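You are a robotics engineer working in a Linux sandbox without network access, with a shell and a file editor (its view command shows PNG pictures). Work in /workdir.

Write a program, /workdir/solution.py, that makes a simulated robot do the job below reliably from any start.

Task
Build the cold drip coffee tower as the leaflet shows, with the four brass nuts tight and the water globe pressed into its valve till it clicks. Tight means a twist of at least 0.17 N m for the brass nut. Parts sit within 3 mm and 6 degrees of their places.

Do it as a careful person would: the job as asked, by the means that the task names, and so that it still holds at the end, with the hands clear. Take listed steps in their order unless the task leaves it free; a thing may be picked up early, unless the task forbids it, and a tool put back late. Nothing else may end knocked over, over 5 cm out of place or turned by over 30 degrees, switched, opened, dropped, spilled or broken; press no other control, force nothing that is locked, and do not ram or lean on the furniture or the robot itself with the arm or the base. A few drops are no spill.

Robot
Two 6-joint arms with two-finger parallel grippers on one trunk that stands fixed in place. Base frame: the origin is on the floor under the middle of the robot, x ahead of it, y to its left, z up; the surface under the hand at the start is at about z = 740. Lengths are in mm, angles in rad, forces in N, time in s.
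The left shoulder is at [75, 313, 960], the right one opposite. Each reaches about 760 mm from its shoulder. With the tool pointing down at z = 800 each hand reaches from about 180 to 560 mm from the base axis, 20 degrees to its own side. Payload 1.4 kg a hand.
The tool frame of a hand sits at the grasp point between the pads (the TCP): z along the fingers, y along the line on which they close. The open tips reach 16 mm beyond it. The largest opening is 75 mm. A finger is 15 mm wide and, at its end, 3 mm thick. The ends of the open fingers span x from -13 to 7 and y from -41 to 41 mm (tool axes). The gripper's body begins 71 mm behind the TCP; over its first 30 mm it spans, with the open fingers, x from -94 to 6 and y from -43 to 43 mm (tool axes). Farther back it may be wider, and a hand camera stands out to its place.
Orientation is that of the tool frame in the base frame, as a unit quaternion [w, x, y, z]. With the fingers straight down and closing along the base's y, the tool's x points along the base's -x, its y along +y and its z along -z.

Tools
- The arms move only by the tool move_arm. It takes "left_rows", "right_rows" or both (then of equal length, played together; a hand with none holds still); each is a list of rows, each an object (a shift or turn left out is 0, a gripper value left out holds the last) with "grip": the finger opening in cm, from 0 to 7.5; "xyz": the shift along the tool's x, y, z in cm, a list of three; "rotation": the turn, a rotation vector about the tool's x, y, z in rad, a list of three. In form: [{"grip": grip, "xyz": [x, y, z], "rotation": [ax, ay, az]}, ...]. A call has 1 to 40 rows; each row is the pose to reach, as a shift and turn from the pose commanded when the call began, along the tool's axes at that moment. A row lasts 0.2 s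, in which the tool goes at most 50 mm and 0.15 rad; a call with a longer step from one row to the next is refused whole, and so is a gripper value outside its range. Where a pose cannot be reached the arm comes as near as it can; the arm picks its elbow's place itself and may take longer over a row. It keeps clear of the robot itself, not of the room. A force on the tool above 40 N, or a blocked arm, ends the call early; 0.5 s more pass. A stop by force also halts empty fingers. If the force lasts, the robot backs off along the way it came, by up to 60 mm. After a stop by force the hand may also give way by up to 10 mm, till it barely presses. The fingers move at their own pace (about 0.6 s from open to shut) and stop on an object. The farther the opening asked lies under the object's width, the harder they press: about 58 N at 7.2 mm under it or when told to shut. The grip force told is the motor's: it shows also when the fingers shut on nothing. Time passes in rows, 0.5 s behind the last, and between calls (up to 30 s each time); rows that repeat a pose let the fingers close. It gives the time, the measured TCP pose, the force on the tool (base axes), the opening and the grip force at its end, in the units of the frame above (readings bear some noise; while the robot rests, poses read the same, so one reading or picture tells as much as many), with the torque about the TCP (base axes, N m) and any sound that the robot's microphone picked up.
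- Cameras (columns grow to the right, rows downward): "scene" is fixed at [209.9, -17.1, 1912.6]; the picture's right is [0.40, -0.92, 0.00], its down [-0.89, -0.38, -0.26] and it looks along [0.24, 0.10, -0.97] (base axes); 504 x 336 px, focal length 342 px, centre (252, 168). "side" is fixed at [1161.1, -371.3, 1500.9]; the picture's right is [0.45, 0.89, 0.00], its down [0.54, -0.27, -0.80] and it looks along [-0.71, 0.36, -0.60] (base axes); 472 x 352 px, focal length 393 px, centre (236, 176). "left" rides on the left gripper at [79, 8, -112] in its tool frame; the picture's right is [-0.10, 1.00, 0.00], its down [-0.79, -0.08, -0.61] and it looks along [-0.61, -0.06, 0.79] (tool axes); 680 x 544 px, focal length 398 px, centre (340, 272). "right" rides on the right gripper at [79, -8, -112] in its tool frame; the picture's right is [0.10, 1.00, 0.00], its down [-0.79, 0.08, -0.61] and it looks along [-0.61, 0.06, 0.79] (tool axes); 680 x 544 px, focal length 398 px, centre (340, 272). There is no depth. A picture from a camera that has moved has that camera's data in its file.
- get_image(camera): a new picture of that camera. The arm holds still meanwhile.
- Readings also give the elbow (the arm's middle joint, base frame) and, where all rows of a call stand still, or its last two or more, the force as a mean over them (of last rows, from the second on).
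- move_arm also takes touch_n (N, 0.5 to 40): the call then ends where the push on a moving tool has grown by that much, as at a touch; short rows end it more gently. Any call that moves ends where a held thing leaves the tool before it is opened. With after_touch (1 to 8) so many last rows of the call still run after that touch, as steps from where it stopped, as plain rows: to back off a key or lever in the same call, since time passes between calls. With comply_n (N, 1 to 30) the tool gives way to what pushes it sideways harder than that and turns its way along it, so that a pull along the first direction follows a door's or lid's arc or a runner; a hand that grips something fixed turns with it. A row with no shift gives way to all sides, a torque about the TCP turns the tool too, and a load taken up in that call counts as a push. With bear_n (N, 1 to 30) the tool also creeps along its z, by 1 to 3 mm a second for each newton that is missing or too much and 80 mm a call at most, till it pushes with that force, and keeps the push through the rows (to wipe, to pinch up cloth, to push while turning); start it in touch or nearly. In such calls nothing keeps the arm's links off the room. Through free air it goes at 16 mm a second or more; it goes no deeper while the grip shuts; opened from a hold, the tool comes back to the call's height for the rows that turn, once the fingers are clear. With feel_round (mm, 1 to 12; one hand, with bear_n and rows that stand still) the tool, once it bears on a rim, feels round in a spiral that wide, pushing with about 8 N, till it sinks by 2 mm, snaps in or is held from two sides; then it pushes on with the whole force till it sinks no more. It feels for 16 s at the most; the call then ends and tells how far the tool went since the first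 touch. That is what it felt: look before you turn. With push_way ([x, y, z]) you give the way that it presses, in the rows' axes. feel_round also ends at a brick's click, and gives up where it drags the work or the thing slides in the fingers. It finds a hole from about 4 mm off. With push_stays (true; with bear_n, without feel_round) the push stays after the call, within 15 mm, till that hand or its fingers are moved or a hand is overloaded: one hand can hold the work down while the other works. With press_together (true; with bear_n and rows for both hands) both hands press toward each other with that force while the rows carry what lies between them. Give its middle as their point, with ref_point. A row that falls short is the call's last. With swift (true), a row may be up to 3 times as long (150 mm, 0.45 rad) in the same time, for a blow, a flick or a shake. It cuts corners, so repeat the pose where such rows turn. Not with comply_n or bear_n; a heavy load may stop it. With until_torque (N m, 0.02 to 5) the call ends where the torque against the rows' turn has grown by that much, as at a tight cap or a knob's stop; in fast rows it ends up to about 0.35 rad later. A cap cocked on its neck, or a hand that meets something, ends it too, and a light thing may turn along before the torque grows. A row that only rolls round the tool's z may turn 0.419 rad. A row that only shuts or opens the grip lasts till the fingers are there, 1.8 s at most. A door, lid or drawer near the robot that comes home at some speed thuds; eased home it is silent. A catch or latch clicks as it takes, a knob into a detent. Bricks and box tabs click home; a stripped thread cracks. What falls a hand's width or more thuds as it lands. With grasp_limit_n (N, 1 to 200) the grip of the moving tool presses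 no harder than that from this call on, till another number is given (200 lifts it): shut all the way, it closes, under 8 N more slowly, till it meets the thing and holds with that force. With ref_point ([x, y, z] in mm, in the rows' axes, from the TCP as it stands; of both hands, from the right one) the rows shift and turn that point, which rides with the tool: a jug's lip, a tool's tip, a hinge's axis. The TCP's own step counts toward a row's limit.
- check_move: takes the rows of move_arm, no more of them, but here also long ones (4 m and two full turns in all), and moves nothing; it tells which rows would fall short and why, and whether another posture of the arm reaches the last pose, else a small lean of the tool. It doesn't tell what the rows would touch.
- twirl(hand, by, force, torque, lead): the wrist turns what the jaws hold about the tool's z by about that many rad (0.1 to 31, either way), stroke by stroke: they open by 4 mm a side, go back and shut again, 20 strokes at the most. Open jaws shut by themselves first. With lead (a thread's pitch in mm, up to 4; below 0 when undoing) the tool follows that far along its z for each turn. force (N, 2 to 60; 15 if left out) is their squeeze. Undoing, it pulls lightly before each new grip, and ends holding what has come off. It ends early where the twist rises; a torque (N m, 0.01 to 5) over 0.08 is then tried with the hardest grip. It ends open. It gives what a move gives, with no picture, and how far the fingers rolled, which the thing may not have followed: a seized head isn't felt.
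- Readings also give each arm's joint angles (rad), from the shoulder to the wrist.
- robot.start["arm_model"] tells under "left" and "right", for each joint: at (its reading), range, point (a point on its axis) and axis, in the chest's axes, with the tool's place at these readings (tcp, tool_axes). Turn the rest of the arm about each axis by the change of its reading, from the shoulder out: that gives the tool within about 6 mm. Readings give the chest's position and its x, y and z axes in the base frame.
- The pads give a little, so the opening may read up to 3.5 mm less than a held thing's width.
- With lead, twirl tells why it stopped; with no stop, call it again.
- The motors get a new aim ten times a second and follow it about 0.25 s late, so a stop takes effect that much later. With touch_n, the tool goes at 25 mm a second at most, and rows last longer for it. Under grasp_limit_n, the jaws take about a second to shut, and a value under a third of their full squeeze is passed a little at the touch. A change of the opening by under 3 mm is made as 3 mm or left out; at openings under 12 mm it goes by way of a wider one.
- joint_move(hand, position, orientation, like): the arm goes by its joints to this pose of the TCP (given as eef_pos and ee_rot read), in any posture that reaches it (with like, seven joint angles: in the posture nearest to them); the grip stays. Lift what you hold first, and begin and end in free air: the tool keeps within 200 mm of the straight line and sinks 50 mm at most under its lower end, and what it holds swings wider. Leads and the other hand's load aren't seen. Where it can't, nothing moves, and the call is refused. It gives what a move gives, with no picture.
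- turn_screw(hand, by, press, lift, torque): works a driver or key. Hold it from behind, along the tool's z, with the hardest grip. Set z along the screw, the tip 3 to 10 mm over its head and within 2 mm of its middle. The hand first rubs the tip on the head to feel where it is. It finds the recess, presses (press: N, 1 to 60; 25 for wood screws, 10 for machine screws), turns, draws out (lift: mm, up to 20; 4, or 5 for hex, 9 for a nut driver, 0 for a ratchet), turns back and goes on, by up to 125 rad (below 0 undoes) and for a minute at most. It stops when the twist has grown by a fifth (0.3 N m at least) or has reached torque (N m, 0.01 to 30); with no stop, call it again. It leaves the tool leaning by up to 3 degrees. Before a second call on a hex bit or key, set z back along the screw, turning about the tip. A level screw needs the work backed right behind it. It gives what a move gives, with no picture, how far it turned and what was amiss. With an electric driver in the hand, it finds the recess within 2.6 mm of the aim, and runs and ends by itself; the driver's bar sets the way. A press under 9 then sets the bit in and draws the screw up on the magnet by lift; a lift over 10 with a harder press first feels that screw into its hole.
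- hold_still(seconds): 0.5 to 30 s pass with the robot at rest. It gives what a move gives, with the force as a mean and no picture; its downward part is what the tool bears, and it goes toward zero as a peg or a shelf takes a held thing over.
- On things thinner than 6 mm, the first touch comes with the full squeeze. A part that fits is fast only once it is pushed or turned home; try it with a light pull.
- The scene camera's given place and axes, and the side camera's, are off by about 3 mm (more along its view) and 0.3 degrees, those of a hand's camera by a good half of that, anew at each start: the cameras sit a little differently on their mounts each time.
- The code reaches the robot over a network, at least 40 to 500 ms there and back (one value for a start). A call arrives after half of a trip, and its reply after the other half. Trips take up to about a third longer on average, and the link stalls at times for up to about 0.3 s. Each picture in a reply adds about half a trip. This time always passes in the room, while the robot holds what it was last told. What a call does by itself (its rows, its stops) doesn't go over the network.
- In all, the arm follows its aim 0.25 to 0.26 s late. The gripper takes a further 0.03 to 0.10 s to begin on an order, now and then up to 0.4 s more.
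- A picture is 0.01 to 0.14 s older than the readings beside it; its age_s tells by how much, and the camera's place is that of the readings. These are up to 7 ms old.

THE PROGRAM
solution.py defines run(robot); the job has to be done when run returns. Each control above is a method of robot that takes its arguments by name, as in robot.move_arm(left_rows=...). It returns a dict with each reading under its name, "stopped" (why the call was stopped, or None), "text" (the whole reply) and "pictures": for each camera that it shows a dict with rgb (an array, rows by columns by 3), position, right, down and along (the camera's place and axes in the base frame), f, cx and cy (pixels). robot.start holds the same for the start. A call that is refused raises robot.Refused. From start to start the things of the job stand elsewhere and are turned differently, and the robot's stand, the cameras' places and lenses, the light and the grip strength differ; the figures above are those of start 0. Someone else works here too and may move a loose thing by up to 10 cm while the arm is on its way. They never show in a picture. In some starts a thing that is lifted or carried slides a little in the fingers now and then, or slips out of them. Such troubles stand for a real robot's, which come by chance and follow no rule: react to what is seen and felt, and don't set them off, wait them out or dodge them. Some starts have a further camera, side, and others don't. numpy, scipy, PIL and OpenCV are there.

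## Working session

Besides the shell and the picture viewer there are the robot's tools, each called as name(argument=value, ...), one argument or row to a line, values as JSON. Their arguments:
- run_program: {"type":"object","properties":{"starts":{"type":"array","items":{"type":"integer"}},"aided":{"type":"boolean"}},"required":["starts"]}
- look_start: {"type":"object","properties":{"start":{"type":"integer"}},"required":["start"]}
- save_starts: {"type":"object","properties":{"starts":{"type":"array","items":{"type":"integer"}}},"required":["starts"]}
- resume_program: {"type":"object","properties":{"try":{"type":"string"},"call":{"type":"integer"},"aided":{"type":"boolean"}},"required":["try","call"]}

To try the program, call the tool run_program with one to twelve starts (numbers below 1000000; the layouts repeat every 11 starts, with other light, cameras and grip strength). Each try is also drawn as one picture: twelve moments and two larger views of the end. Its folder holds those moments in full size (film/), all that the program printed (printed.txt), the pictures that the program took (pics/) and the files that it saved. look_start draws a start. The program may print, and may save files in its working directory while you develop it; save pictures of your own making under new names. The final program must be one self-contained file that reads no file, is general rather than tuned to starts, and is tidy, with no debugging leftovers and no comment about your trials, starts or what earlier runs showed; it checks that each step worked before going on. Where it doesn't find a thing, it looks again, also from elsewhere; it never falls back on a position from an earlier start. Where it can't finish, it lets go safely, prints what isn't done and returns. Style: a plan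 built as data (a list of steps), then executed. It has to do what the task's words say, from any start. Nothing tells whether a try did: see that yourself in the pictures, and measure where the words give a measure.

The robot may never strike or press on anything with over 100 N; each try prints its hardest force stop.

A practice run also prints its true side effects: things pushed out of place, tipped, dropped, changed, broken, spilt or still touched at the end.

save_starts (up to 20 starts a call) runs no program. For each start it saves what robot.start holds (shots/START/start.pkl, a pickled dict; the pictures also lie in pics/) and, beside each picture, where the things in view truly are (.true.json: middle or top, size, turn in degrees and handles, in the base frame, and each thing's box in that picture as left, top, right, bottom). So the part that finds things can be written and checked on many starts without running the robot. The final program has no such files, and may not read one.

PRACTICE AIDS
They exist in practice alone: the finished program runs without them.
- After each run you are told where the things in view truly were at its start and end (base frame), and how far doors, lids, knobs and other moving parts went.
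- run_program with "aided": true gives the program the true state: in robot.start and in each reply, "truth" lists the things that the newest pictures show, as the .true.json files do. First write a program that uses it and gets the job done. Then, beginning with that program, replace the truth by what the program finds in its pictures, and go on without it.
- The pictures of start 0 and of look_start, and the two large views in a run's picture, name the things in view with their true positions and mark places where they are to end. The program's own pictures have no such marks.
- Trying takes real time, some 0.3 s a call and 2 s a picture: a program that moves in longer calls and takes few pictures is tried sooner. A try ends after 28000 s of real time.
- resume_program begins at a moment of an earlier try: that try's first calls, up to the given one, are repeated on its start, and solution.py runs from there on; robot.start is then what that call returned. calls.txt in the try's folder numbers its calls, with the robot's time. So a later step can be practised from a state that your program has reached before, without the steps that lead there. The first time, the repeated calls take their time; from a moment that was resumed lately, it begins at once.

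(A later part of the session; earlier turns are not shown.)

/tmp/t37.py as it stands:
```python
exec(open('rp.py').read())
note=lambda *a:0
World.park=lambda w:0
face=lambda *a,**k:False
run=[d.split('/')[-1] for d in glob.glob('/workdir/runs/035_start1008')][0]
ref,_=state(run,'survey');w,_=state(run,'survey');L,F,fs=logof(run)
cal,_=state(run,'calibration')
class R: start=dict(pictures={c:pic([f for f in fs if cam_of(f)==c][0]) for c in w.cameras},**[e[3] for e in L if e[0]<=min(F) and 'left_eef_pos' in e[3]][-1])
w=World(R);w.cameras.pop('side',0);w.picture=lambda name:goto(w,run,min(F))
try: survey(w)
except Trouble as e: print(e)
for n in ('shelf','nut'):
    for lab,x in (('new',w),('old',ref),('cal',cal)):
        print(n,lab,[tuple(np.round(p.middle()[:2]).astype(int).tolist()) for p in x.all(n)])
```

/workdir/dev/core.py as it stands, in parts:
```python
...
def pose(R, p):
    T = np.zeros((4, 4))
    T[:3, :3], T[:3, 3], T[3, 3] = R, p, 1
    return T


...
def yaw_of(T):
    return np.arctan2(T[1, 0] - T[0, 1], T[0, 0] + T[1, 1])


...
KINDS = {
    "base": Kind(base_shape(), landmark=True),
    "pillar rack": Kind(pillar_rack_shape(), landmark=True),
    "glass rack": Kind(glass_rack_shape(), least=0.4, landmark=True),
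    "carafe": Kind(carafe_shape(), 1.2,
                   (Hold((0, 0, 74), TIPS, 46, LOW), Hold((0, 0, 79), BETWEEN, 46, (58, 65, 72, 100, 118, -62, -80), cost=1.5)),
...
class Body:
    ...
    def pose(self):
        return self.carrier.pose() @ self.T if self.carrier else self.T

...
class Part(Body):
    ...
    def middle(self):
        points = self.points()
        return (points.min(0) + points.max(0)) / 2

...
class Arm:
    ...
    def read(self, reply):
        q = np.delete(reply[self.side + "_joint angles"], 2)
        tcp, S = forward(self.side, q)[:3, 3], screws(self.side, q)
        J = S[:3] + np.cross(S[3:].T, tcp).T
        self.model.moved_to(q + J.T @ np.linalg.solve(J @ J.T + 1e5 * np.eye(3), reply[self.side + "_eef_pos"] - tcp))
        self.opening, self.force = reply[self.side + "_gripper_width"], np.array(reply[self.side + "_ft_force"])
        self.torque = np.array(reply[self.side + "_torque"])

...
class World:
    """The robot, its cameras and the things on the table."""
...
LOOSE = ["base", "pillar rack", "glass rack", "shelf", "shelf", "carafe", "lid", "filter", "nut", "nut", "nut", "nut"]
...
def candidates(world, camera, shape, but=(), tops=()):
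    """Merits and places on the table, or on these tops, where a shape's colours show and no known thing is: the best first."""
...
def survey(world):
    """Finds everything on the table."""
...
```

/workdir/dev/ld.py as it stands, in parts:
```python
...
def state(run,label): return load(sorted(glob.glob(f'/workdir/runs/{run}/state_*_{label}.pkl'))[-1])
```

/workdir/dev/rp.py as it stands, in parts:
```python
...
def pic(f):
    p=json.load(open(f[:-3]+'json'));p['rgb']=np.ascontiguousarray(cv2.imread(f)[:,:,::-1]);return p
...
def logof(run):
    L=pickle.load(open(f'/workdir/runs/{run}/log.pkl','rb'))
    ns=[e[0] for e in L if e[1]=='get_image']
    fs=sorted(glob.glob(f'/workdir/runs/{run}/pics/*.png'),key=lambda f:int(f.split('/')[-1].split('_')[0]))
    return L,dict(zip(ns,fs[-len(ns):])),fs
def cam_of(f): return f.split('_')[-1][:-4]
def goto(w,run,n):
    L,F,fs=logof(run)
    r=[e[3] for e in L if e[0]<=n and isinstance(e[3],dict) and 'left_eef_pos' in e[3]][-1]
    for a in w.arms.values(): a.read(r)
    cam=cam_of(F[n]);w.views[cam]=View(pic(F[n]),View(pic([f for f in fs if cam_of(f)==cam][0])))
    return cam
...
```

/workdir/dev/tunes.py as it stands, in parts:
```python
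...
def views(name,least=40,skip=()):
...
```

```bash
cd /workdir/dev; export OMP_NUM_THREADS=1; cat >> /tmp/t37.py <<'E'
import cv2
v=w.views['scene'];eye=w.cameras['scene'].pose()
img=cv2.imread(F[min(F)]) if isinstance(F[min(F)],str) else None
print(type(F[min(F)]),F[min(F)])
for n in ('shelf','nut'):
    w2=World(R);w2.cameras.pop('side',0);goto(w2,run,min(F))
    print(n,[(round(m,2),np.round(T[:2,3]).astype(int).tolist(),round(yaw_of(T),2)) for m,T in candidates(w2,'scene',KINDS[n].shape)[:8]])
print([ (p.name,np.round(p.middle()[:2]).astype(int).tolist()) for p in w.parts if not p.carrier])
print([ (p.name,np.round(p.middle()[:2]).astype(int).tolist(), round(yaw_of(p.pose()),2)) for p in cal.parts if not p.carrier])
E
python3 /tmp/t37.py; cat rp.py; cat ../src/d_view.py
```

```text
a nut is nowhere to be seen
shelf new [(566, 375), (574, 268)]
shelf old [(567, 376), (578, 216)]
shelf cal [(567, 377), (578, 218)]
nut new [(347, 32), (351, -20), (363, 102)]
nut old [(349, 34), (352, -18), (448, -110), (476, -129)]
nut cal [(348, 37), (352, -15), (448, -110), (475, -127)]
<class 'str'> /workdir/runs/035_start1008/pics/007_scene.png
shelf [(np.float32(0.72), [575, 365], np.float64(0.0)), (np.float32(0.69), [588, 200], np.float64(2.97)), (np.float32(0.66), [570, 442], np.float64(0.17)), (np.float32(0.65), [580, 280], np.float64(0.09)), (np.float32(0.63), [470, 378], np.float64(-0.17)), (np.float32(0.63), [472, 405], np.float64(-0.7)), (np.float32(0.63), [552, 280], np.float64(0.35)), (np.float32(0.62), [692, 198], np.float64(-0.09))]
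nut [(np.float32(0.87), [352, 22], np.float64(0.0)), (np.float32(0.83), [355, -30], np.float64(0.0)), (np.float32(0.66), [365, 92], np.float64(0.0)), (np.float32(0.64), [452, -125], np.float64(0.0)), (np.float32(0.64), [480, -138], np.float64(0.0)), (np.float32(0.64), [428, -30], np.float64(0.0)), (np.float32(0.61), [338, 350], np.float64(0.0)), (np.float32(0.61), [635, -105], np.float64(0.0))]
[('lid', [469, -386]), ('filter', [533, -252]), ('carafe', [655, -115]), ('shelf', [566, 375]), ('shelf', [574, 268]), ('base', [508, 29]), ('glass rack', [649, -218]), ('pillar rack', [374, 267]), ('nut', [347, 32]), ('nut', [351, -20]), ('nut', [363, 102])]
[('filter', [534, -242], np.float64(0.0)), ('carafe', [456, -146], np.float64(0.03)), ('shelf', [567, 377], np.float64(-0.04)), ('shelf', [578, 218], np.float64(-0.08)), ('base', [510, 32], np.float64(1.76)), ('lid', [471, -378], np.float64(0.0)), ('glass rack', [648, -210], np.float64(-1.7)), ('pillar rack', [376, 266], np.float64(-1.55)), ('nut', [348, 37], np.float64(-0.0)), ('nut', [352, -15], np.float64(-0.0)), ('nut', [448, -110], np.float64(0.0)), ('nut', [475, -127], np.float64(-0.0))]
"replay helper: at(w,run,n) sets the arms and the view as they were at picture call n"
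exec(open('ld.py').read())
import json,functools,pickle
report=lambda *a:0
def pic(f):
    p=json.load(open(f[:-3]+'json'));p['rgb']=np.ascontiguousarray(cv2.imread(f)[:,:,::-1]);return p
@functools.lru_cache(None)
def logof(run):
    L=pickle.load(open(f'/workdir/runs/{run}/log.pkl','rb'))
    ns=[e[0] for e in L if e[1]=='get_image']
    fs=sorted(glob.glob(f'/workdir/runs/{run}/pics/*.png'),key=lambda f:int(f.split('/')[-1].split('_')[0]))
    return L,dict(zip(ns,fs[-len(ns):])),fs
def cam_of(f): return f.split('_')[-1][:-4]
def goto(w,run,n):
    L,F,fs=logof(run)
    r=[e[3] for e in L if e[0]<=n and isinstance(e[3],dict) and 'left_eef_pos' in e[3]][-1]
    for a in w.arms.values(): a.read(r)
    cam=cam_of(F[n]);w.views[cam]=View(pic(F[n]),View(pic([f for f in fs if cam_of(f)==cam][0])))
    return cam
def states(run): return sorted((int(f.split('state_')[1].split('_')[0]),f) for f in glob.glob(f'/workdir/runs/{run}/state_*.pkl'))
# ---------------------------------------------------------------------------------- pictures

def tone_of(rgb):
    """The logarithms of brightness, red over green and blue over green."""
    tone = np.log(rgb.astype(np.float32) + 4)
    return np.dstack([tone.mean(2), tone[..., 0] - tone[..., 1], tone[..., 2] - tone[..., 1]])


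class View:
    """One picture. Poses called X give a shape in the frame of the camera that took it."""

    def __init__(self, picture, earlier=None):
        self.rgb, self.f = picture["rgb"], picture["f"]
        axes_given = np.array([picture["right"], picture["down"], picture["along"]]).T
        self.place = pose(Rotation.from_matrix(axes_given).as_matrix(), picture["position"])
        self.centre = np.array([picture["cx"], picture["cy"]]) - 0.5
        self.size = np.array(self.rgb.shape[1::-1])
        self.image = cv2.GaussianBlur(16 * np.sqrt(self.rgb.astype(np.float32) + 8), (0, 0), 0.7)
        gx, gy = cv2.Sobel(self.image, -1, 1, 0) / 8, cv2.Sobel(self.image, -1, 0, 1) / 8
        xx, yy, xy = (gx * gx).sum(2), (gy * gy).sum(2), (gx * gy).sum(2)
        self.grain = np.dstack([xx - yy, 2 * xy]) / (xx + yy + 9)[..., None]
        self._blurred, self._tints, self._likenesses = {}, {}, {}
        self.cast = earlier.cast if earlier else self.table_tone() @ (0, 1, -1)

    def tone(self):
        return tone_of(self.rgb)

    def table_tone(self):
        table = apply(inv(self.place), box(np.arange(330, 800, 10), np.arange(-550, 550, 10), (TABLE,)))
        table = self.project(table[self.shows(table)])
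        table = self.colours(table, self.tone) if len(table) else np.zeros((1, 3))
        return np.median(table[table[:, 1] <= np.percentile(table[:, 1], 40)], 0)

    def tint(self, warmth):
        """For each pixel, a weight that is 1 where something of at least this warmth of colour is right beside it, else 0.5."""
        if warmth not in self._tints:
            warmest = cv2.dilate(2 * np.log(self.image[..., 0] / self.image[..., 2]), np.ones((5, 5), np.uint8))
            self._tints[warmth] = np.clip((warmest - float(self.cast) - warmth) / 0.15 + 0.5, 0.5, 1)
        return self._tints[warmth]

    def project(self, points):
        return points[..., :2] / np.maximum(points[..., 2:], 1) * self.f + self.centre

    def inside(self, pixels, border=3):
        return ((pixels > border) & (pixels < self.size - 1 - border)).all(-1)

    def visible(self, shape, X, screens=()):
        """The shape's edge samples that are in sight. Screens are solids with their poses."""
        eye = inv(X)[:3, 3]
        edges = shape.edges
        first, second = (np.sum(unit(eye - edges[:, :3]) * edges[:, k:k + 3], 1) for k in (6, 9))
        faced = np.maximum(first, second) >= 0.12 * np.linalg.norm(edges[:, 6:9], axis=1)
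        edges = edges[(first * second < 0) | (edges[:, 12] > 0) & faced]
        points = apply(X, edges[:, :3])
        keep = self.shows(points)
        return edges[keep][~hidden(points[keep], [(solid, X) for solid in shape.solids if solid.opaque] + list(screens))]

    def trace(self, edges, X):
        """The pixels of edge samples and the directions across them."""
        points = apply(X, edges[:, :3])
        pixels = self.project(points)
        along = self.project(points + 0.1 * edges[:, 3:6] @ X[:3, :3].T) - pixels
        return pixels, unit(along[:, ::-1] * (1, -1))

    def slopes(self, points, directions, X):
        """How far the shape's points move along these picture directions with a shift and turn of X."""
        P = apply(X, points)
        G = (np.c_[directions, -np.sum(directions * P[:, :2], 1) / P[:, 2]] * self.f / P[:, 2:]) @ X[:3, :3]
        return np.c_[G, np.cross(points, G)]

    def scan(self, edges, X, reach, blur, warmth):
        """How well the edges suit the picture at every shift within reach."""
        if (reach, blur, warmth) not in self._blurred:
            grain = cv2.GaussianBlur(self.grain * self.tint(warmth)[..., None], (0, 0), blur) * blur ** 0.5
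            self._blurred[reach, blur, warmth] = [np.pad(grain[..., k], reach) for k in (0, 1)]
        straight, slant = self._blurred[reach, blur, warmth]
        total = np.zeros((2 * reach + 1, 2 * reach + 1), np.float32)
        pixels, across = self.trace(edges, X)
        for (u, v), (a, b), weight in zip(np.round(pixels).astype(int), across.tolist(), votes(edges).tolist()):
            window = np.s_[v:v + 2 * reach + 1, u:u + 2 * reach + 1]
            total += straight[window] * (weight * (a * a - b * b)) + slant[window] * (weight * 2 * a * b)
        return total

    def colours(self, pixels, image=None):
        pixels = np.atleast_2d(pixels).astype(np.float32)
        grid = pixels if pixels.ndim == 3 else pixels[None]
        out = cv2.remap(self.image if image is None else image, grid[..., 0], grid[..., 1], cv2.INTER_LINEAR,
                        borderMode=cv2.BORDER_REPLICATE)
        return out if pixels.ndim == 3 else out[0]

    def match(self, pixels, across, reach, warmth):
        """For each sample, the way to the likeliest edge across it, and that edge's strength (0 to 1)."""
        steps = np.arange(-reach - 1, reach + 1.1, 0.5)
        line = pixels[:, None] + across[:, None] * steps[:, None]
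        along = (across[:, ::-1] * (1, -1))[:, None]
        profile = sum(self.colours(line + k * along) for k in (-1.2, 0, 1.2)) / 3
        slope = np.linalg.norm(profile[:, 2:] - profile[:, :-2], axis=2)
        before, here, after, steps = slope[:, :-2], slope[:, 1:-1], slope[:, 2:], steps[2:-2]
        tint = self.colours(line[:, 2:-2], self.tint(warmth))
        merit = np.where((here >= before) & (here > after), tint * here / (here + 6), 0) * np.exp(-0.8 * (steps / reach) ** 2)
        best = np.arange(len(pixels)), merit.argmax(1)
        before, here, after = before[best], here[best], after[best]
        way = steps[best[1]] + 0.25 * (before - after) / np.minimum(before - 2 * here + after, -1e-6)
        found = merit[best] > 0
        return np.where(found, way, 0), np.where(found, tint[best] * here ** 2 / (here ** 2 + 9), 0)

    def refine(self, shape, X, expected, spread, screens, reaches):
        """Fits X to the edges, held back by the covariance of the expected pose."""
        prior = np.linalg.inv(spread)
        for reach in reaches:
            edges = self.visible(shape, X, screens)
            if len(edges) < MIN_SAMPLES:
                return None
            pixels, across = self.trace(edges, X)
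            way, strength = self.match(pixels, across, reach, shape.warmth)
            found = pixels + across * way[:, None]
            for _ in range(4):
                miss = np.sum((found - self.project(apply(X, edges[:, :3]))) * across, 1)
                J = self.slopes(edges[:, :3], across, X)
                weight = strength / (1 + (miss / (0.35 * reach)) ** 2) ** 2
                info, pull = J.T @ (J * weight[:, None]), J.T @ (weight * miss)
                step = np.linalg.solve(info + prior, pull - prior @ log(inv(expected) @ X))
                X = X @ exp(step)
        offset = log(inv(expected) @ X)
        return Fit(X, votes(edges) @ (strength * np.exp(-miss ** 2)), edges[:, :3], info,
                   pull + info @ (offset - step), prior @ offset, offset @ prior @ offset)

    def search(self, shape, expected, spread, screens):
        """The best fit of a shape around its expected pose, as far out as the covariance allows."""
        edges = self.visible(shape, expected, screens)
        seen = edges if len(edges) >= MIN_SAMPLES else shape.edges
        middle, root = seen[:, :3].mean(0), np.linalg.cholesky(spread)
        if apply(expected, middle)[2] < 20:
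            return None
        G = self.slopes(np.array([middle, middle]), np.eye(2), expected)
        across = self.trace(seen, expected)[1]
        warp = np.sqrt(np.mean(np.sum(((self.slopes(seen[:, :3], across, expected) - across @ G) @ root) ** 2, 1)))
        shift = G @ spread @ G.T + 0.25 * np.eye(2)
        drift = np.sqrt(np.linalg.eigvalsh(shift)[1])
        reach, blur = int(np.clip(3.5 * drift + 2, 5, 30)), 1.0 if warp < 1.5 else 2.0
        grid = np.stack(np.meshgrid(*[np.arange(-reach, reach + 1)] * 2), -1)
        gain = spread @ G.T @ np.linalg.inv(shift)
        rng, starts = np.random.default_rng(0), []
        for k in range(int(np.clip(2 * warp ** 2 + (drift / 5) ** 2, 1, 160))):
            x = root @ rng.normal(size=6) * min(k, 1)
            X = expected @ exp(x)
            sample = self.visible(shape, X, screens)
            if len(sample) < max(MIN_SAMPLES, 0.4 * len(edges)):
                continue
            shifts = grid + G @ x
            merit = self.scan(sample[::len(sample) // 200 + 1], X, reach, blur, shape.warmth)
            merit = merit - 0.004 * np.sum(shifts @ np.linalg.inv(shift) * shifts, -1)
            way = grid[np.unravel_index(merit.argmax(), merit.shape)]
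            slope = self.slopes(np.array([middle, middle]), np.eye(2), X)
            starts.append((merit.max(), X @ exp(gain @ np.linalg.solve(slope @ gain, way))))
        starts = [X for _, X in sorted(starts, key=lambda start: -start[0])[:4]]
        fits = [self.refine(shape, X, expected, spread, screens, (6, 4, 3, 2, 2) if warp > 1 else (3, 2, 2))
                for X in starts]
        return max(filter(None, fits), key=lambda fit: fit.score - 0.004 * fit.surprise, default=None)

    def likeness(self, colour, camera, points):
        """How much the picture looks like a colour at these points in the room."""
        if colour not in self._likenesses:
            mean, sigma = COLOURS[colour]
            tone = tone_of(cv2.GaussianBlur(self.rgb, (0, 0), 0.6)) if colour == "brass" else self.tone
            self._likenesses[colour] = 1 / (1 + (np.sum(((tone - self.table_tone() - mean) / sigma) ** 2, 2, np.float32) / 7) ** 2)
        points = apply(inv(camera), points)
        return self.colours(self.project(points), self._likenesses[colour]) * self.shows(points)

    def shows(self, points):
        return self.inside(self.project(points)) & (points[..., 2] > 20)

    def colour_map(self, colour, camera, xs, ys, z):
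        return self.likeness(colour, camera, box(xs, ys, [z]).reshape(len(xs), len(ys), 3))

    def table_edge(self, camera):
        """The x of the table's near edge."""
        xs = np.arange(150, 550, 2.0)
        green = self.colour_map("table", camera, xs, np.arange(-400, 400, 5.0), TABLE).mean(1)
        return xs[np.argmin(np.cumsum(green - 0.2))]

    def sweep(self, shape, camera, middle, reach, level=TABLE, cell=2.5):
        """Poses on a level, within reach of the middle, at which a shape's colours show fairly well."""
        paints = [(colour, points) for colour, points in shape.paints if colour != "table" or level == TABLE]
        rim = int(max(np.linalg.norm(points[:, :2], axis=1).max() for _, points in paints) / cell) + 2
        xs, ys = (m + cell * np.arange(-int(r / cell) - rim, int(r / cell) + rim + 1) for m, r in zip(middle, reach))
        layers = [self.colour_map(colour, camera, xs, ys, level + points[0, 2]) for colour, points in paints]
        n, m = len(xs) - 2 * rim, len(ys) - 2 * rim
        best, turns = np.zeros((n, m)), np.zeros((n, m))
        for yaw in np.arange(72 if shape.period else 1) * np.pi / 36:
            merit = 1.0
            for layer, (_, points) in zip(layers, paints):
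                cells = np.round((points @ rz(yaw).T)[:, :2] / cell).astype(int) + rim
                merit = merit * sum(layer[i:i + n, j:j + m] for i, j in cells) / len(cells)
            turns[merit > best] = yaw
            best = np.maximum(best, merit)
        best = best ** (1 / len(layers))
        peaks = np.argwhere((best == cv2.dilate(best, np.ones((11, 11)))) & (best > (0.42 if level == TABLE else 0.72)))
        return [at(xs[i + rim], ys[j + rim], level, turns[i, j]) for i, j in peaks]


MIN_SAMPLES = 14


def hidden(points, screens):
    """Which of these points in a camera's frame lie behind screens."""
    rays, behind = unit(points), np.zeros(len(points), bool)
    for solid, X in screens:
        middle = apply(X, solid.middle)
        near = ~behind & (middle @ middle - (rays @ middle) ** 2 < solid.radius ** 2)
        if near.any():
            back = inv(X)
            behind[near] = solid.hides(back[:3, 3], apply(back, points[near]))
    return behind


def votes(edges):
    """The samples' shares in a score. Edges of each direction count alike, so long ones can't outvote a part's ends."""
    group = np.abs(edges[:, 3:6]).argmax(1)
    weights = 1 / (np.bincount(group)[group] + 12)
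    return weights / weights.sum()


@dataclass
class Fit:
    """A shape found in a picture.

    Score is the share of its edges that matched, and points are their samples. Info and pull are what
    they tell, in information form. Tug and surprise measure the way from the expected pose by its spread.
    """
    X: np.ndarray
    score: float
    points: np.ndarray
    info: np.ndarray
    pull: np.ndarray
    tug: np.ndarray
    surprise: float
```

```bash
cd /workdir/dev; python3 -c "
import cv2
a=cv2.imread('/workdir/runs/035_start1008/pics/007_scene.png');print(a.shape)
cv2.imwrite('/workdir/v/a.png',cv2.resize(a,None,fx=2.5,fy=2.5,interpolation=cv2.INTER_CUBIC))"; cat /workdir/runs/035_start1008/pics/007_scene.json | head -c 600; echo; head -c 2500 /workdir/runs/035_start1008/out.txt; diff src_036/h_find.py ../src/h_find.py | grep '^<' | head -90
```

```text
(336, 504, 3)
{"position": [41.4, 1122.2, 1587.3], "right": [-0.879, -0.4768, 0.0], "down": [-0.253, 0.4665, -0.8476], "along": [0.4041, -0.745, -0.5307], "f": 461.6, "cx": 252.0, "cy": 168.0, "age_s": 0.044}
      scene filter ok 0.78 s0 n142 d[-3.8 -2.  -2.4]
      scene carafe ok 0.49 s20 n159 d[ 20.8 -32.    8.8]
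      scene shelf ok 0.91 s1 n414 d[-2.3  1.6 -2.2]
      scene shelf ok 0.89 s3 n414 d[-1.7  4.6 -1.9]
      scene shelf NO 0.45 s9 n415 d[ -0.4 -28.2   0.7]
      scene shelf ok 0.91 s0 n414 d[ 0.  -1.  -2.2]
      scene shelf ok 0.89 s3 n414 d[-1.5  4.6 -1.6]
      scene shelf NO 0.42 s8 n355 d[ -0.3 -26.7   0.7]
      scene shelf NO 0.54 s42 n218 d[ -6.3 -63.2  -1.2]
      scene shelf ok 0.89 s0 n414 d[ 0.5  0.1 -1.5]
      scene base ok 0.81 s1 n611 d[-3.2  5.2  0.3]
      scene base NO 0.80 s48 n616 d[-9.1 59.9 -5.6]
      scene base ok 0.58 s7 n617 d[23.8  7.1 -2. ]
      scene base ok 0.81 s0 n617 d[-0.8  1.1  0.6]
      scene lid ok 0.84 s0 n178 d[-4.9  3.1 -0.7]
      scene glass rack ok 0.57 s1 n245 d[ 3.  -8.2 -0.2]
      scene glass rack ok 0.60 s9 n251 d[20.9  0.3 -0.9]
      scene glass rack NO 0.34 s5 n341 d[  4.5 -16.9   2.2]
      scene glass rack ok 0.61 s0 n220 d[ 1.1 -2.7 -0.5]
      scene pillar rack ok 0.75 s2 n291 d[ 5.7  9.2 -0.9]
      scene pillar rack ok 0.86 s0 n214 d[ 0.7  0.  -0.7]
      scene nut ok 0.77 s0 n82 d[-1.5 -1.5 -0. ]
      scene nut ok 0.85 s0 n81 d[ 1.9 -3.3  0. ]
      scene nut NO 0.43 s9 n80 d[ 24.5 -12.    0.7]
      scene nut ok 0.47 s0 n80 d[ 0.6 -4.6  0.2]
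      left base ok 0.75 s1 n541 d[-4.2 11.5 -6.6]
      left shelf ok 0.78 s1 n232 d[ 3.1 -0.5 -0.3]
      left glass rack ok 0.66 s0 n196 d[-1.5  1.3 -0.2]
      left filter ok 0.69 s0 n74 d[1.8 0.7 0.1]
      left carafe ok 0.42 s14 n79 d[-4.3 -9.5 -0.3]
      left cup ok 0.55 s2 n73 d[0.  3.4 0.5]
      left valve ok 0.64 s3 n114 d[1.2 0.2 0.1]
      left globe ok 0.50 s2 n256 d[-0.3 -0.7  0.1]
      left nut NO 0.23 s9 n60 d[ 22.8 -17.8   0.1]
      left nut NO 0.30 s2 n66 d[-2.  -3.7  0.1]
      left base ok 0.76 s2 n469 d[1.6 2.5 0.4]
      left shelf ok 0.68 s2 n374 d[ 1.6  0.3 -0.8]
      left pillar rack ok 0.69 s1 n213 d[ 0.8 -3.5 -0.4]
      left pale pillar ok 0.76 s13 n203 d[-0.7  0.8  1.4]
      left dark pillar ok 0.64 s1 n161 d[-0.5  0.1  0.4]
      left shelf ok 0.78 s3 n344 d[-0.7  5.8  1.5]
      left shelf ok 0.79 s1 n96 d[-0.5  1.4 -0.5]
      right base ok 0.58 s4 n558 d[-1.3 23.  11.5]
      right shelf ok 0.76 s4 n263 d[ 1.9 -1.1  0. ]
      right shelf ok 0.81 s4 n185 d[ 0.6 -0.5 -1. ]
      right dark pillar ok 0.75 s7 n137 d[-0.5  0.2  1.9]
      right pillar rack ok 0.77 s1 n169 d[-0.3 -0.1 -0.2]
      right base ok 0< def worth(world, arm, q, groups, point, radius):
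<     """How well a hand's camera sees each of these groups of parts around a point, with the joints at q."""
<     camera, arms = arm.model.pose(q) @ arm.camera.T, world.other(arm).pieces() + arm.pieces(q)
<     seen = [sum(np.sum(cdist([point], world.in_sight(arm.side, part, camera, arms)) < radius) for part in group)
<             for group in groups]
<     return np.prod(np.add(seen, 1.0) ** (1 / max(len(seen), 1))) / max(np.linalg.norm(camera[:3, 3] - point), 200)
< def face(world, arm, groups, point, radius=200, avoid=(), anew=False):
<     """Brings a hand's camera to where it sees groups of parts around a point well. Returns whether there is such a place."""
<             choices.append((worth(world, arm, q, groups, point, radius) / (1 + np.linalg.norm(q - arm.q) / 6), k, T))
<     if choices and not (stay and worth(world, arm, arm.q, groups, point, radius) > 0.8 * max(choices)[0]):
< def lookouts(world, near):
<     """Takes pictures of the table, from above and then with the hands around a place, and yields each camera's name."""
<     for spot in sorted(box((380, 580), (-420, -140, 140, 420), (TABLE,)), key=lambda spot: apart(spot, near)):
<         arm = nearest_arm(world, spot)
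<         if face(world, arm, [], spot, anew=True):
<         found += [(merit, T) for merit, T in view.sweep(shape, eye, W[:2, 3], (125, 125), apply(W, slab.hull.points)[:, 2].max())
<     taken = world.obstacles(but=[*but, *world.furniture])
<     arms = [(solid, inv(eye) @ T) for solid, T in solids(world.arm_pieces())]
<     return [(merit, T) for merit, T in sorted(found, key=lambda place: -place[0])
<             if T[0, 3] > world.edge - 5 and clearances(apply(T, [[8 * UP]]), taken)[0] > 5
<             and hidden(apply(inv(eye) @ T, shape.paints[0][1]), arms).mean() < 0.7]
<     known = world.obstacles(but=[part, world.table]) + solids(world.arm_pieces())
<     known = ~view.inside(view.project(points)) | hidden(points, [(solid, inv(eye) @ T) for solid, T in known])
<     last, middle, stack = part.pose(), part.middle(), [other for other in world.parts if other.root() is part]
<     for count, camera in enumerate(lookouts(world, middle)):
<         found = candidates(world, camera, part.shape, [part, *stack], tops * (part.name == "nut")) if part.shape.paints else []
<         found = [T for _, T in found[:6]]
<             found += [T for T in strays(world, camera, part) if all(apart(T[:3, 3], other[:3, 3]) > 15 for other in found)]
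<         for T in sorted(found, key=lambda T: apart(T[:3, 3], middle))[:3]:
<         if face(world, arm, [[part]], part.middle(), anew=anew):
<             guesses = [(2 * merit, None, T, ON_TABLE) for merit, T in candidates(world, camera, KINDS[name].shape)[:3]]
<             face(world, arm, [[mark]], mark.middle())
<     for part in world.all("shelf", "carafe", "filter", "lid"):
<         if seen.count(part) < 2:
```

View /workdir/v/a.png

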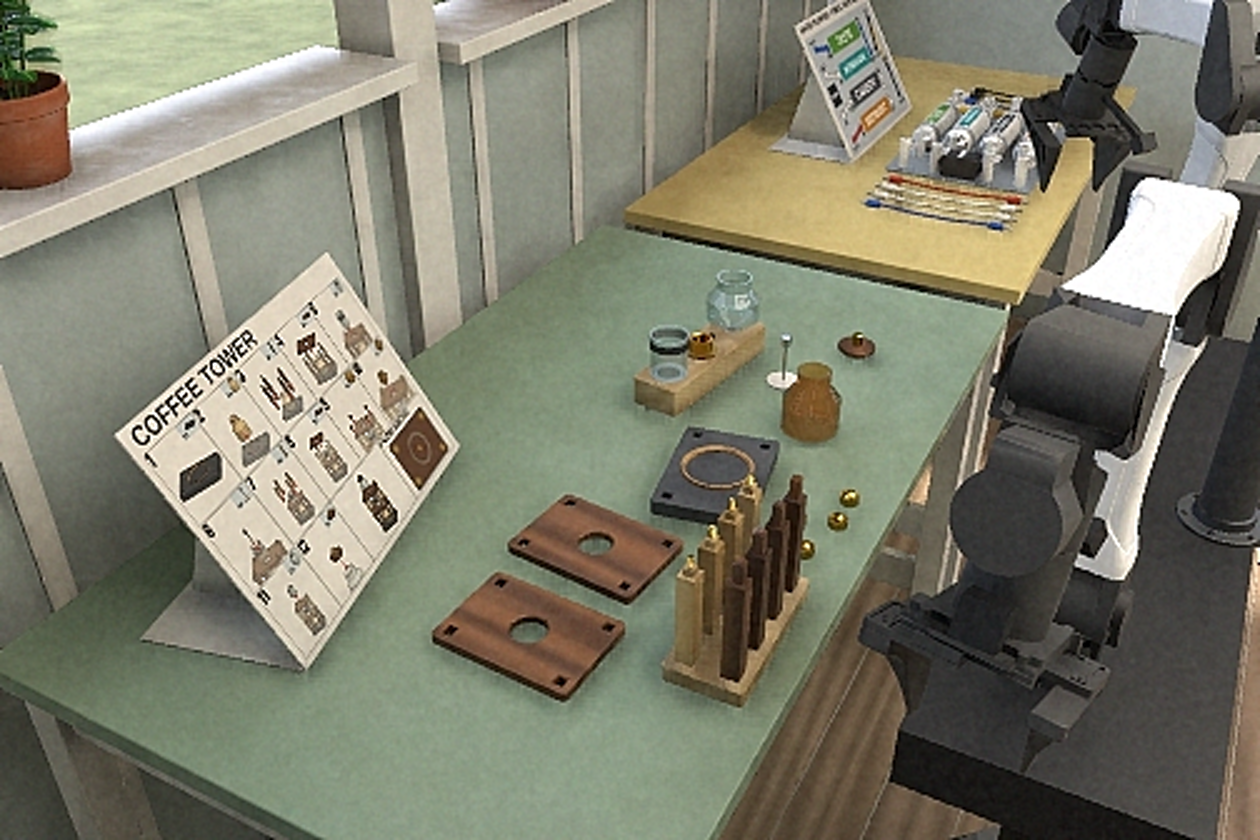

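```bash
cd /workdir/dev; export OMP_NUM_THREADS=1; cat > /tmp/t38.py <<'E'
exec(open('rp.py').read())
note=lambda *a:0
World.park=lambda w:0
face=lambda *a,**k:False
run='035_start1008'
w,_=state(run,'survey');L,F,fs=logof(run)
class R: start=dict(pictures={c:pic([f for f in fs if cam_of(f)==c][0]) for c in w.cameras},**[e[3] for e in L if e[0]<=min(F) and 'left_eef_pos' in e[3]][-1])
w=World(R);w.cameras.pop('side',0);w.picture=lambda name:goto(w,run,min(F))
old=World.likeliest
def lk(w,c,p,g,l):
    r=old(w,c,p,g,l)
    print(p.name,'in',[(round(float(x[0]),2),np.round(x[2][:2,3]).astype(int).tolist()) for x in g],'out',[(round(float(x[0]),2),np.round(x[2][:2,3]).astype(int).tolist()) for x in r])
    return r
World.likeliest=lk
oa=World.add
def add(w,n,*a):
    if a[0] is None: print('add',n,np.round(a[1][:2,3]))
    return oa(w,n,*a)
World.add=add
try: survey(w)
except Trouble as e: print(e)
print({n:[(round(float(m),2),np.round(T[:2,3]).astype(int).tolist()) for m,T in candidates(World.__new__(World) if 0 else w,'scene',KINDS[n].shape,[p for p in w.parts])[:4]] for n in set(LOOSE)})
E
python3 /tmp/t38.py; cat ../src/g_room.py; cat ../src/c_parts.py
```

```text
add lid [ 472. -398.]
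add filter [ 542. -265.]
add carafe [638. -82.]
add shelf [568. 370.]
shelf in [(1.5, [568, 370]), (1.4, [580, 210]), (1.36, [575, 288])] out [(2.41, [567, 374]), (2.28, [577, 214]), (1.8, [574, 268])]
add shelf [575. 288.]
shelf in [(1.43, [575, 288]), (1.41, [540, 455]), (1.41, [628, 285])] out [(1.84, [574, 268]), (1.83, [588, 292]), (1.64, [531, 475])]
add base [512.  25.]
base in [(1.45, [512, 25]), (1.26, [495, -25]), (1.25, [488, 15])] out [(2.26, [509, 29]), (1.81, [507, 21]), (1.67, [508, 16])]
add glass rack [ 612. -262.]
glass rack in [(1.34, [612, -262]), (1.32, [645, -210]), (1.31, [628, -220])] out [(1.89, [648, -216]), (1.89, [646, -220]), (1.66, [618, -279])]
add pillar rack [370. 258.]
pillar rack in [(1.2, [370, 258])] out [(1.96, [374, 266])]
add nut [348.  32.]
add nut [350. -20.]
add nut [360. 100.]
a nut is nowhere to be seen
{'pillar rack': [], 'nut': [(0.88, [348, 32]), (0.83, [350, -20]), (0.66, [360, 100]), (0.64, [445, -112])], 'shelf': [(0.75, [568, 370]), (0.7, [580, 210]), (0.68, [575, 288]), (0.66, [572, 452])], 'carafe': [(0.75, [630, -70]), (0.64, [365, 368]), (0.62, [435, -90]), (0.62, [392, 375])], 'lid': [(0.76, [468, -385]), (0.62, [495, 340]), (0.62, [642, 250]), (0.61, [630, 412])], 'filter': [(0.75, [538, -255]), (0.65, [685, -462])], 'base': [(0.72, [512, 25]), (0.63, [495, -25]), (0.63, [540, -18]), (0.62, [488, 15])], 'glass rack': [(0.69, [645, -210]), (0.68, [628, -220]), (0.67, [612, -262])]}


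# ---------------------------------------------------------------------------------- the room

# Spreads of a shift and a turn.
ON_TABLE = np.array([9, 9, 0.15, 0.001, 0.001, 0.06])
FALLEN = np.array([9, 9, 0.7, 0.02, 0.02, 0.22])
LEANING = np.array([9, 9, 7, 0.1, 0.1, 0.06])
NUDGED = np.array([0.7, 0.7, 0, 0, 0, 0.005])
SEATED = np.array([0.5, 0.5, 0.4, 0.004, 0.004, 0.01])
ASKEW = np.array([3, 3, 5, 0.05, 0.05, 0.05])
IN_RACK = np.array([0.5, 0.5, 0.2, 0.006, 0.006, 0.02])
IN_HAND = np.array([0.8, 0.4, 0.8, 0.008, 0.02, 0.008])
SLID = np.array([0.8, 0.8, 1.6, 0.022, 0.022, 0.008])
FLOOR = np.diag(np.square([0.12, 0.12, 0.12, 0.001, 0.001, 0.001]))


class World:
    """The robot, its cameras and the things on the table."""

    def __init__(self, robot):
        self.robot, self.belief, self.parts, self.mishaps = robot, Belief(), [], 0
        self.arms = {side: Arm(self, side) for side in SIDE}
        self.views = {name: View(picture) for name, picture in robot.start["pictures"].items()}
        self.cameras = {name: self.arms[name].camera if name in SIDE else
                        Body(self.belief, name, None, None, view.place, [3, 3, 5] + [0.005] * 3)
                        for name, view in self.views.items()}
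        self.table = Solid(box((-200, 1500), (-1200, 1200), (TABLE - 300, TABLE)))
        self.furniture = [self.table, Solid(box((-100, 115), (-420, 420), (TABLE, 1010)))]
        self.edge = self.views["scene"].table_edge(self.cameras["scene"].pose())
        for arm in self.arms.values():
            arm.read(robot.start)

    def call(self, name, **arguments):
        reply = getattr(self.robot, name)(**arguments)
        for arm in self.arms.values() if "left_eef_pos" in reply else ():
            arm.read(reply)
        return reply

    def add(self, name, carrier, T, sigma):
        self.parts.append(Part(self.belief, name, carrier, T, sigma))
        return self.parts[-1]

    def all(self, *names):
        return [part for part in self.parts if part.name in names]

    def other(self, arm):
        return next(other for other in self.arms.values() if other is not arm)

    def loaded_arm(self):
        return next((arm for arm in self.arms.values() if arm.held), None)

    def park(self):
        for arm in sorted(self.arms.values(), key=lambda arm: -arm.pose()[2, 3]):
            arm.park()

    def arm_pieces(self):
        return [piece for arm in self.arms.values() for piece in arm.pieces()]

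    def obstacles(self, arm=None, but=()):
        """Solids with their poses; with an arm, those that it could hit, the other arm among them."""
        pieces = [(part.shape, part.pose()) for part in self.parts if part not in but and not (arm and part is arm.held)]
        pieces += self.other(arm).pieces() if arm else []
        return [(solid, np.eye(4)) for solid in self.furniture if solid not in but] + solids(pieces)

    def screens(self, camera, part, arms=None):
        """What may hide a part from a camera at this pose; arms, if given, are their pieces."""
        pieces = [(other.shape, other.pose()) for other in self.parts if other is not part]
        pieces += arms or self.arm_pieces()
        back = inv(camera)
        middle = apply(back, part.middle())
        size = np.linalg.norm(part.points() - part.middle(), axis=1).max() + 40
        screens = [(solid, back @ T) for solid, T in solids(pieces) if solid.opaque]
        points = np.array([apply(T, solid.middle) for solid, T in screens])
        shares = np.clip(points @ middle / (middle @ middle), 0, 1)
        apart = np.linalg.norm(points - np.outer(shares, middle), axis=1) - shares * size
        return [screen for screen, gap in zip(screens, apart) if gap < screen[0].radius]

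    def blinds(self, camera, but=(), arms=None):
        """All that may hide the table from a camera at this pose, glass too, but not the camera's own housing."""
        posed = [(solid, inv(camera) @ T) for solid, T in self.obstacles(but=[self.table, *but]) + solids(arms or self.arm_pieces())]
        return [(solid, X) for solid, X in posed if solid.distance(inv(X)[:3, 3]) > 5]

    def in_sight(self, name, part, camera=None, arms=None):
        """The points along a part's edges that a camera should see."""
        camera = self.cameras[name].pose() if camera is None else camera
        edges = self.views[name].visible(part.shape, inv(camera) @ part.pose(), self.screens(camera, part, arms))
        return apply(part.pose(), edges[:, :3])

    def picture(self, name):
        self.views[name] = View(self.call("get_image", camera=name)["pictures"][name], self.views[name])

    def seek(self, name, part, least):
        """Looks for a part in a camera's last picture. Returns the fit, if it scores enough, and how it depends on the filter's state."""
        camera, W = self.cameras[name], part.pose()
        H = adjoint(inv(W)) @ (part.jacobian() - camera.jacobian())
        screens = self.screens(camera.pose(), part)
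        fit = self.views[name].search(part.shape, inv(camera.pose()) @ W, H @ self.belief.P @ H.T + FLOOR, screens)
        report(self.views[name], camera, part, fit, screens)
        return (fit if fit and fit.score >= least and fit.surprise < 40 else None), H

    def scores(self, names, part):
        return [fit.score if fit else 0.0 for fit, _ in (self.seek(name, part, 0) for name in names)]

    def observe(self, name, part, least=0.0):
        """Looks for a part in a camera's last picture and lets the filter learn from it. Returns whether it was found."""
        fit, H = self.seek(name, part, max(least, part.kind.least))
        if not fit:
            return False
        ray = fit.points.mean(0) - inv(fit.X)[:3, 3]
        size = np.sqrt(np.linalg.eigvalsh(np.cov(fit.points.T))[1] + 1)
        depth = np.r_[ray * np.linalg.norm(ray) / self.views[name].f * 0.15 / size, 0, 0, 0]
        share = min(1.0, 60 / len(fit.points))
        self.belief.update(H, fit.info * share, fit.pull * share, FLOOR + np.outer(depth, depth))
        return True

    def make_out(self, names, part):
        """Observes a part if the first of these cameras, or all of them together, show it well enough. Returns whether they do."""
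        scores = self.scores(names, part)
        return bool(max(scores[0], np.mean(scores)) >= part.kind.least and sum(self.observe(name, part) for name in names))

    def look(self, name, *wanted, but=None):
        """Takes a picture, gets its bearings from the large things in it, and returns the parts that it found."""
        self.picture(name)
        marks = [part for part in self.parts if part.kind.landmark and part not in (*wanted, but)
                 and not part.root().doubted and not part.doubted and not isinstance(part.carrier, ArmModel)]
        marks = sorted(((len(self.in_sight(name, part)), part) for part in marks), key=lambda mark: -mark[0])
        return [part for count, part in marks[:5] if count > 60 and self.observe(name, part, 0.52)] + \
               [part for part in wanted if self.observe(name, part)]

    def likeliest(self, name, part, guesses, least):
        """Tries rival guesses at a part's place on a camera's last picture, and returns them bettered, the best first.

        A guess is its score so far, a carrier, a pose on it, and that pose's spread.
        """
        before, tried = (part.carrier, part.T, self.belief.P.copy()), []
        for score, carrier, T, sigma in guesses:
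            part.put(carrier, T, sigma)
            fit = self.seek(name, part, least)[0]
            if fit:
                score, T = score + fit.score - 0.004 * fit.surprise, T @ exp(self.belief.P[part.span, part.span] @ fit.tug)
            tried.append((score, carrier, T, sigma))
        part.carrier, part.T, self.belief.P = before
        return sorted(tried, key=lambda guess: -guess[0])
# ------------------------------------------------------------------------------------- parts
# A part's origin is the middle of the face on which it rests.

CORNERS = [np.array([x, y, 0.0]) for x in (70, -70) for y in (45, -45)]
SLOTS = (75, 25, -25, -75)
WOODEN, BRAZEN = 0.17, 0.45

# Mean and spread of the logarithms of brightness, red over green and blue over green, against the table's.
COLOURS = {"table": ((-0.08, 0.0, 0.0), (0.22, 0.04, 0.04)), "stone": ((-0.4, 0.08, 0.18), (0.25, 0.05, 0.05)),
           "brown": ((-0.5, 0.39, -0.1), (0.35, 0.06, 0.07)), "wood": ((-0.05, 0.25, -0.17), (0.22, 0.05, 0.08)),
           "brass": ((-0.3, 0.33, -0.8), (0.5, 0.13, 0.27)), "amber": ((-0.45, 0.22, -0.27), (0.22, 0.07, 0.13)),
           "white": ((0.45, 0.11, 0.11), (0.15, 0.05, 0.05)), "glass": ((0.07, 0.02, 0.11), (0.15, 0.04, 0.035)),
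           "black": ((-1.2, 0.15, 0.1), (0.3, 0.09, 0.1))}


def base_shape():
    shape = Shape().solid(rectangle(174, 124, 0, 5.75), rectangle(174, 124, 24, 5.75))
    shape.outline(lathe(45.15, 24, 45.15, 30.25)).rim(circle(40.05, 24))
    for corner in CORNERS:
        shape.rim(square(11.1, 23.5) + corner)
    return shape.paint("stone", fence(160, 110, 24), circle(25, 24, 6)).paint("table", fence(200, 150)).repeats(np.pi)


def shelf_shape():
    shape = Shape().solid(rectangle(170, 120, 0, 6), rectangle(170, 120, 12, 6)).rim(circle(22.1, 12))
    for corner in CORNERS:
        shape.rim(square(14.75, 12) + corner)
    shape.paint("brown", fence(160, 110, 12), circle(32, 12, 8)).paint("table", circle(10, 0, 6))
    return shape.paint("table", fence(186, 136)).repeats(np.pi)


def dark_pillar_shape():
    shape = Shape(WOODEN).solid(square(20, 0), square(20, 120))
    shape.solid(square(11, 120), square(11, 143), square(6.5, 146))
    shape.solid(square(11, 0), square(11, -11), square(6.5, -14))
    return shape.paint("brown", fence(96, 8, 18)).paint("table", fence(184, 46, 4)).repeats(np.pi / 2)


def pale_pillar_shape():
    shape = Shape(WOODEN).solid(square(20, 0), square(20, 110))
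    shape.solid(square(11, 110), square(11, 118)).solid(lathe(3, 118, 3, 132, n=12))
    return shape.paint("wood", fence(84, 8, 18)).paint("table", fence(156, 46, 4)).repeats(np.pi / 2)


def pillar_rack_shape():
    shape = Shape(WOODEN).solid(rectangle(190, 90, 0, 6), rectangle(190, 90, 19, 6))
    shape.paint("wood", fence(180, 80, 19)).paint("table", fence(224, 124)).paint("wood", box(SLOTS, (25,), (115,)))
    return shape.paint("brown", box(SLOTS, (-25,), (100,))).paint("brown", box(SLOTS, (-25,), (140,))).repeats(2 * np.pi)


def glass_rack_shape():
    shape = Shape(WOODEN).solid(rectangle(244, 72, 0, 6), rectangle(244, 72, 40, 6))
    shape.paint("wood", box((-114, -45, -25, 25), (-29, 29), (40,))).paint("brass", circle(19, 46, 8))
    return shape.paint("glass", circle(35, 78, 12) + (82, 0, 0)).paint("table", fence(280, 110)).repeats(2 * np.pi)


def vessel(body, neck, top, creases, opaque):
    """A turned glass body with a straight neck of that radius up to its top."""
    shape = Shape().solid(lathe(*body), creases=creases, opaque=opaque)
    return shape.solid(lathe(neck, body[-1], neck, top), creases=False, opaque=False, where=upright_edges).rim(circle(neck, top), 0 * UP)


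def carafe_shape():
    shape = vessel((37.8, 0, 39, 1.2, 39, 44.2, 23, 67), 23, 90.3, creases=False, opaque=True)
    return shape.paint("amber", circle(31, 40, 12), circle(12, 40, 4)).paint("table", circle(54, 35, 12))


def globe_shape():
    shape = vessel((13.2, 0, 39, 19.5, 39, 51, 26, 68.5), 26, 84.5, creases=True, opaque=False)
    return shape.lump(lathe(12, 0, 12, -22), opaque=False)


def cup_shape():
    shape = Shape().solid(lathe(27.25, 0, 27.25, 62.3), creases=False, opaque=False, where=upright_edges)
    shape.rim(circle(27.25, 62.3), 0 * UP).solid(lathe(27.5, 44.3, 27.5, 56.3))
    return shape.lump(lathe(19, 0, 19, -10, 4, -30), opaque=False)


def filter_shape():
    shape = Shape().solid(lathe(24, 0, 24, 4)).solid(lathe(2.5, 4, 2.5, 62, n=12)).solid(lathe(7.1, 62, 7.1, 74, 5.1, 76, n=16))
    return shape.paint("white", circle(16, 4, 12)).paint("table", circle(32, 0, 12))


def valve_shape():
    shape = Shape().solid(lathe(25, 0, 25, 4)).solid(lathe(17, 4, 17, 22))
    shape.solid(lathe(19.5, 0, 19.5, -9.5, 2.75, -28), creases=False, where=upright_edges)
    return shape.solid(apply(pose(rx(np.pi / 2), (0, 0, 13.7)), lathe(4.7, 24.3, 4.7, 29.2, n=16))).repeats(2 * np.pi)


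def lid_shape():
    shape = Shape().solid(lathe(28.2, 8, 28.2, 12.5)).solid(lathe(8, 12.5, 8, 30.2, 6, 32.2, n=20)).solid(lathe(20.5, 0, 20.5, 8))
    return shape.paint("brown", circle(21, 12, 12)).paint("brass", circle(3, 26, 4)).paint("table", circle(38, 6, 12))


def nut_shape():
    shape = Shape(BRAZEN, step=2.0).solid(lathe(11.9, 0, 11.9, 10.4)).lump(lathe(9.2, 10.4, 7.3, 14, 3, 16.5))
    shape.rim(circle(9.5, 10.4, 24)).rim(circle(3.7, 0, 20), -UP)
    return shape.paint("brass", circle(7, 9, 8)).paint("table", circle(22, 4, 12))


TIPS, PADS = np.array([2.0, 0, 12]), np.array([-2.0, 0, 3])
BETWEEN, KNOB = (TIPS + PADS) / 2, box((-2, 2), (-25.5, -28), (12, 15.5))
# Tilts of the hand against a part's axis, in degrees; the last two sets are for parts that have fallen over.
LOW, STEEP = (16, 23, 30, 37, 44, 51), (23, 30, 37, 44, 51, 58, 65, 72, 80, 88)
ACROSS, OVER = (100, 125, -55, -80), (147, -133)
SIDEWAYS = np.pi / 2


@dataclass
class Hold:
    """A way to hold a part."""
    point: tuple
    tip: np.ndarray                 # the tool's point that goes to the part's
    width: float                    # between the fingers
    tilts: tuple
    heading: float = 0.0
    play: float = 9.0               # beside each open finger
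    cost: float = 0.0               # what speaks against it
    slack: float = 5.0              # how much less than the width the opening may read

    @property
    def opening(self):
        return self.width + 2 * self.play


@dataclass
class Kind:
    """What is known of a kind of part."""
    shape: Shape
    weight: float = 0.0
    holds: tuple = ()
    entry: float = 0.0              # the height over its seat at which the part meets what takes it
    push: float = 2.0               # the force that seats it
    lead: float = 0.0               # how far to aim short, since a soft arm creeps outward at a touch
    rests: tuple = (0,)             # the leans in which it can lie on the table
    lays: tuple = (0, 0.17)         # the leans at which it may be let go there, the best first
    least: float = 0.45             # the share of its edges that a picture must show
    landmark: bool = False
    snaps: bool = False


def pillar_kind(shape, weight, z, lead):
    holds = [Hold((0, 0, z + up), tip, 20, STEEP + ACROSS, play=6.5, cost=cost)
             for up, tip, cost in ((0, PADS, 0), (12, PADS, 0.4), (0, TIPS, 1))]
    return Kind(shape, weight, holds, 14, 4, lead, (SIDEWAYS,), (SIDEWAYS, 1.74), landmark=True)


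KINDS = {
    "base": Kind(base_shape(), landmark=True),
    "pillar rack": Kind(pillar_rack_shape(), landmark=True),
    "glass rack": Kind(glass_rack_shape(), least=0.4, landmark=True),
    "carafe": Kind(carafe_shape(), 1.2,
                   (Hold((0, 0, 74), TIPS, 46, LOW), Hold((0, 0, 79), BETWEEN, 46, (58, 65, 72, 100, 118, -62, -80), cost=1.5)),
                   entry=6.3, rests=(0, SIDEWAYS), lays=(0, 0.3, SIDEWAYS), least=0.4),
    "dark pillar": pillar_kind(dark_pillar_shape(), 0.35, 91, 1.3),
    "pale pillar": pillar_kind(pale_pillar_shape(), 0.3, 80, 0.6),
    "shelf": Kind(shelf_shape(), 1.6, [Hold((0, y, 7), TIPS, 40, LOW) for y in (40, -40)], 26, 3, least=0.5, landmark=True),
    "cup": Kind(cup_shape(), 0.7,
                (Hold((0, 0, 32), PADS, 55, STEEP + ACROSS + OVER), Hold((0, 0, 50), PADS, 55, STEEP, cost=0.5)),
                entry=30, rests=(0, SIDEWAYS, np.pi), lays=(SIDEWAYS, 1.9)),
    "filter": Kind(filter_shape(), 0.3,
                   (Hold((0, 0, 68), BETWEEN, 14, LOW), Hold((0, 0, 68), TIPS, 14, LOW, cost=0.4),
                    Hold((0, 0, 68), TIPS, 14, STEEP[5:] + ACROSS, cost=1.5)),
                   entry=58, push=1, rests=(0, 1.81), lays=(0, 0.4, 1.81)),
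    "nut": Kind(nut_shape(), 0.4, (Hold((0, 0, 7.7), TIPS, 24, (*LOW, 58, -43, 100, -80, *OVER), play=7),),
                entry=3.4, rests=(0, SIDEWAYS, 2.67, np.pi), lays=(0, 0.17, SIDEWAYS, 1.74)),
    "valve": Kind(valve_shape(), 1.5,
                  [Hold((0, -6, 13), TIPS, 46, (*STEEP, -10, -30, 100, -55), heading, 4.5) for heading in (0, np.pi)] +
                  [Hold((0, 0, 14), TIPS, 34, (*STEEP, -10, -30, 100), s * a, cost=2) for s in (1, -1) for a in (1, SIDEWAYS, 2.15)],
                  entry=28, rests=(0, 0.83, 1.99), lays=(0.83, 1.2)),
    "globe": Kind(globe_shape(), 1.5,
                  (Hold((0, 0, 77), PADS, 52, (*STEEP[3:], 100, -80)), Hold((0, 0, -14), BETWEEN, 24, (135, 147, 165, -133), cost=2)),
                  entry=18, rests=(0, SIDEWAYS, 1.94, np.pi), lays=(SIDEWAYS, 1.94), least=0.38, snaps=True),
    "lid": Kind(lid_shape(), 0.4,
                (Hold((0, 0, 22), TIPS, 16, (40, 44, 48, 52, 56)),
                 Hold((0, 0, 10.2), BETWEEN, 56, (100, 110, 147, 170, -100, -110, -133), cost=3)),
                entry=8, rests=(0, 2.43), lays=(0, 1.0, 1.2, 2.43), least=0.4),
}


def finger_shape(s):
    """A finger of the shut hand in the tool frame; s is the sign of its side."""
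    def cut(z, back, thick):
        return box((back, 4), (0, s * thick), (z,))
    shape = Shape().lump(cut(16.5, -4, 2.5), cut(-8, -19, 9))
    return shape.lump(cut(-8, -19, 9), cut(-44, -51, 23), cut(-58, -68, 27)).lump(cut(-56, -72, 27), cut(-68, -92, 27))


def palm_shape(side):
    shape = Shape(spacing=14.0).lump(box((-94, 6), (-43, 43), (-62, -84))).lump(box((-92, -70), (-15, 15), (-84, -112)))
    shape.lump(apply(mount(side), box((-13, 13), (-13, 13), (-25, -1))), opaque=False)
    return shape.lump(lathe(29, -84, 29, -190, n=12) + (-44, 0, 0)).lump(box((70, -20), (-10, 10), (-116, -126)), opaque=False)


def wrist_shape():
    return Shape(spacing=24.0).lump(box((-105, 35), (-36, 36), (40, 106))).lump(box((-36, 36), (-45, 45), (-36, 40)))


def link_shape(start, end):
    return Shape(spacing=30.0).lump(box((-38, 38), (-42, 42), (-36, 36)) + start, box((-34, 34), (-40, 40), (0,)) + end)


def mount(side):
    """Where a hand's camera sits in the tool frame."""
    s = SIDE[side]
    R = np.array([[0.098 * s, 0.995, 0], [-0.787, 0.077 * s, -0.612], [-0.609, 0.06 * s, 0.791]]).T
    return pose(Rotation.from_matrix(R).as_matrix(), (79, -7.6 * s, -112))
```

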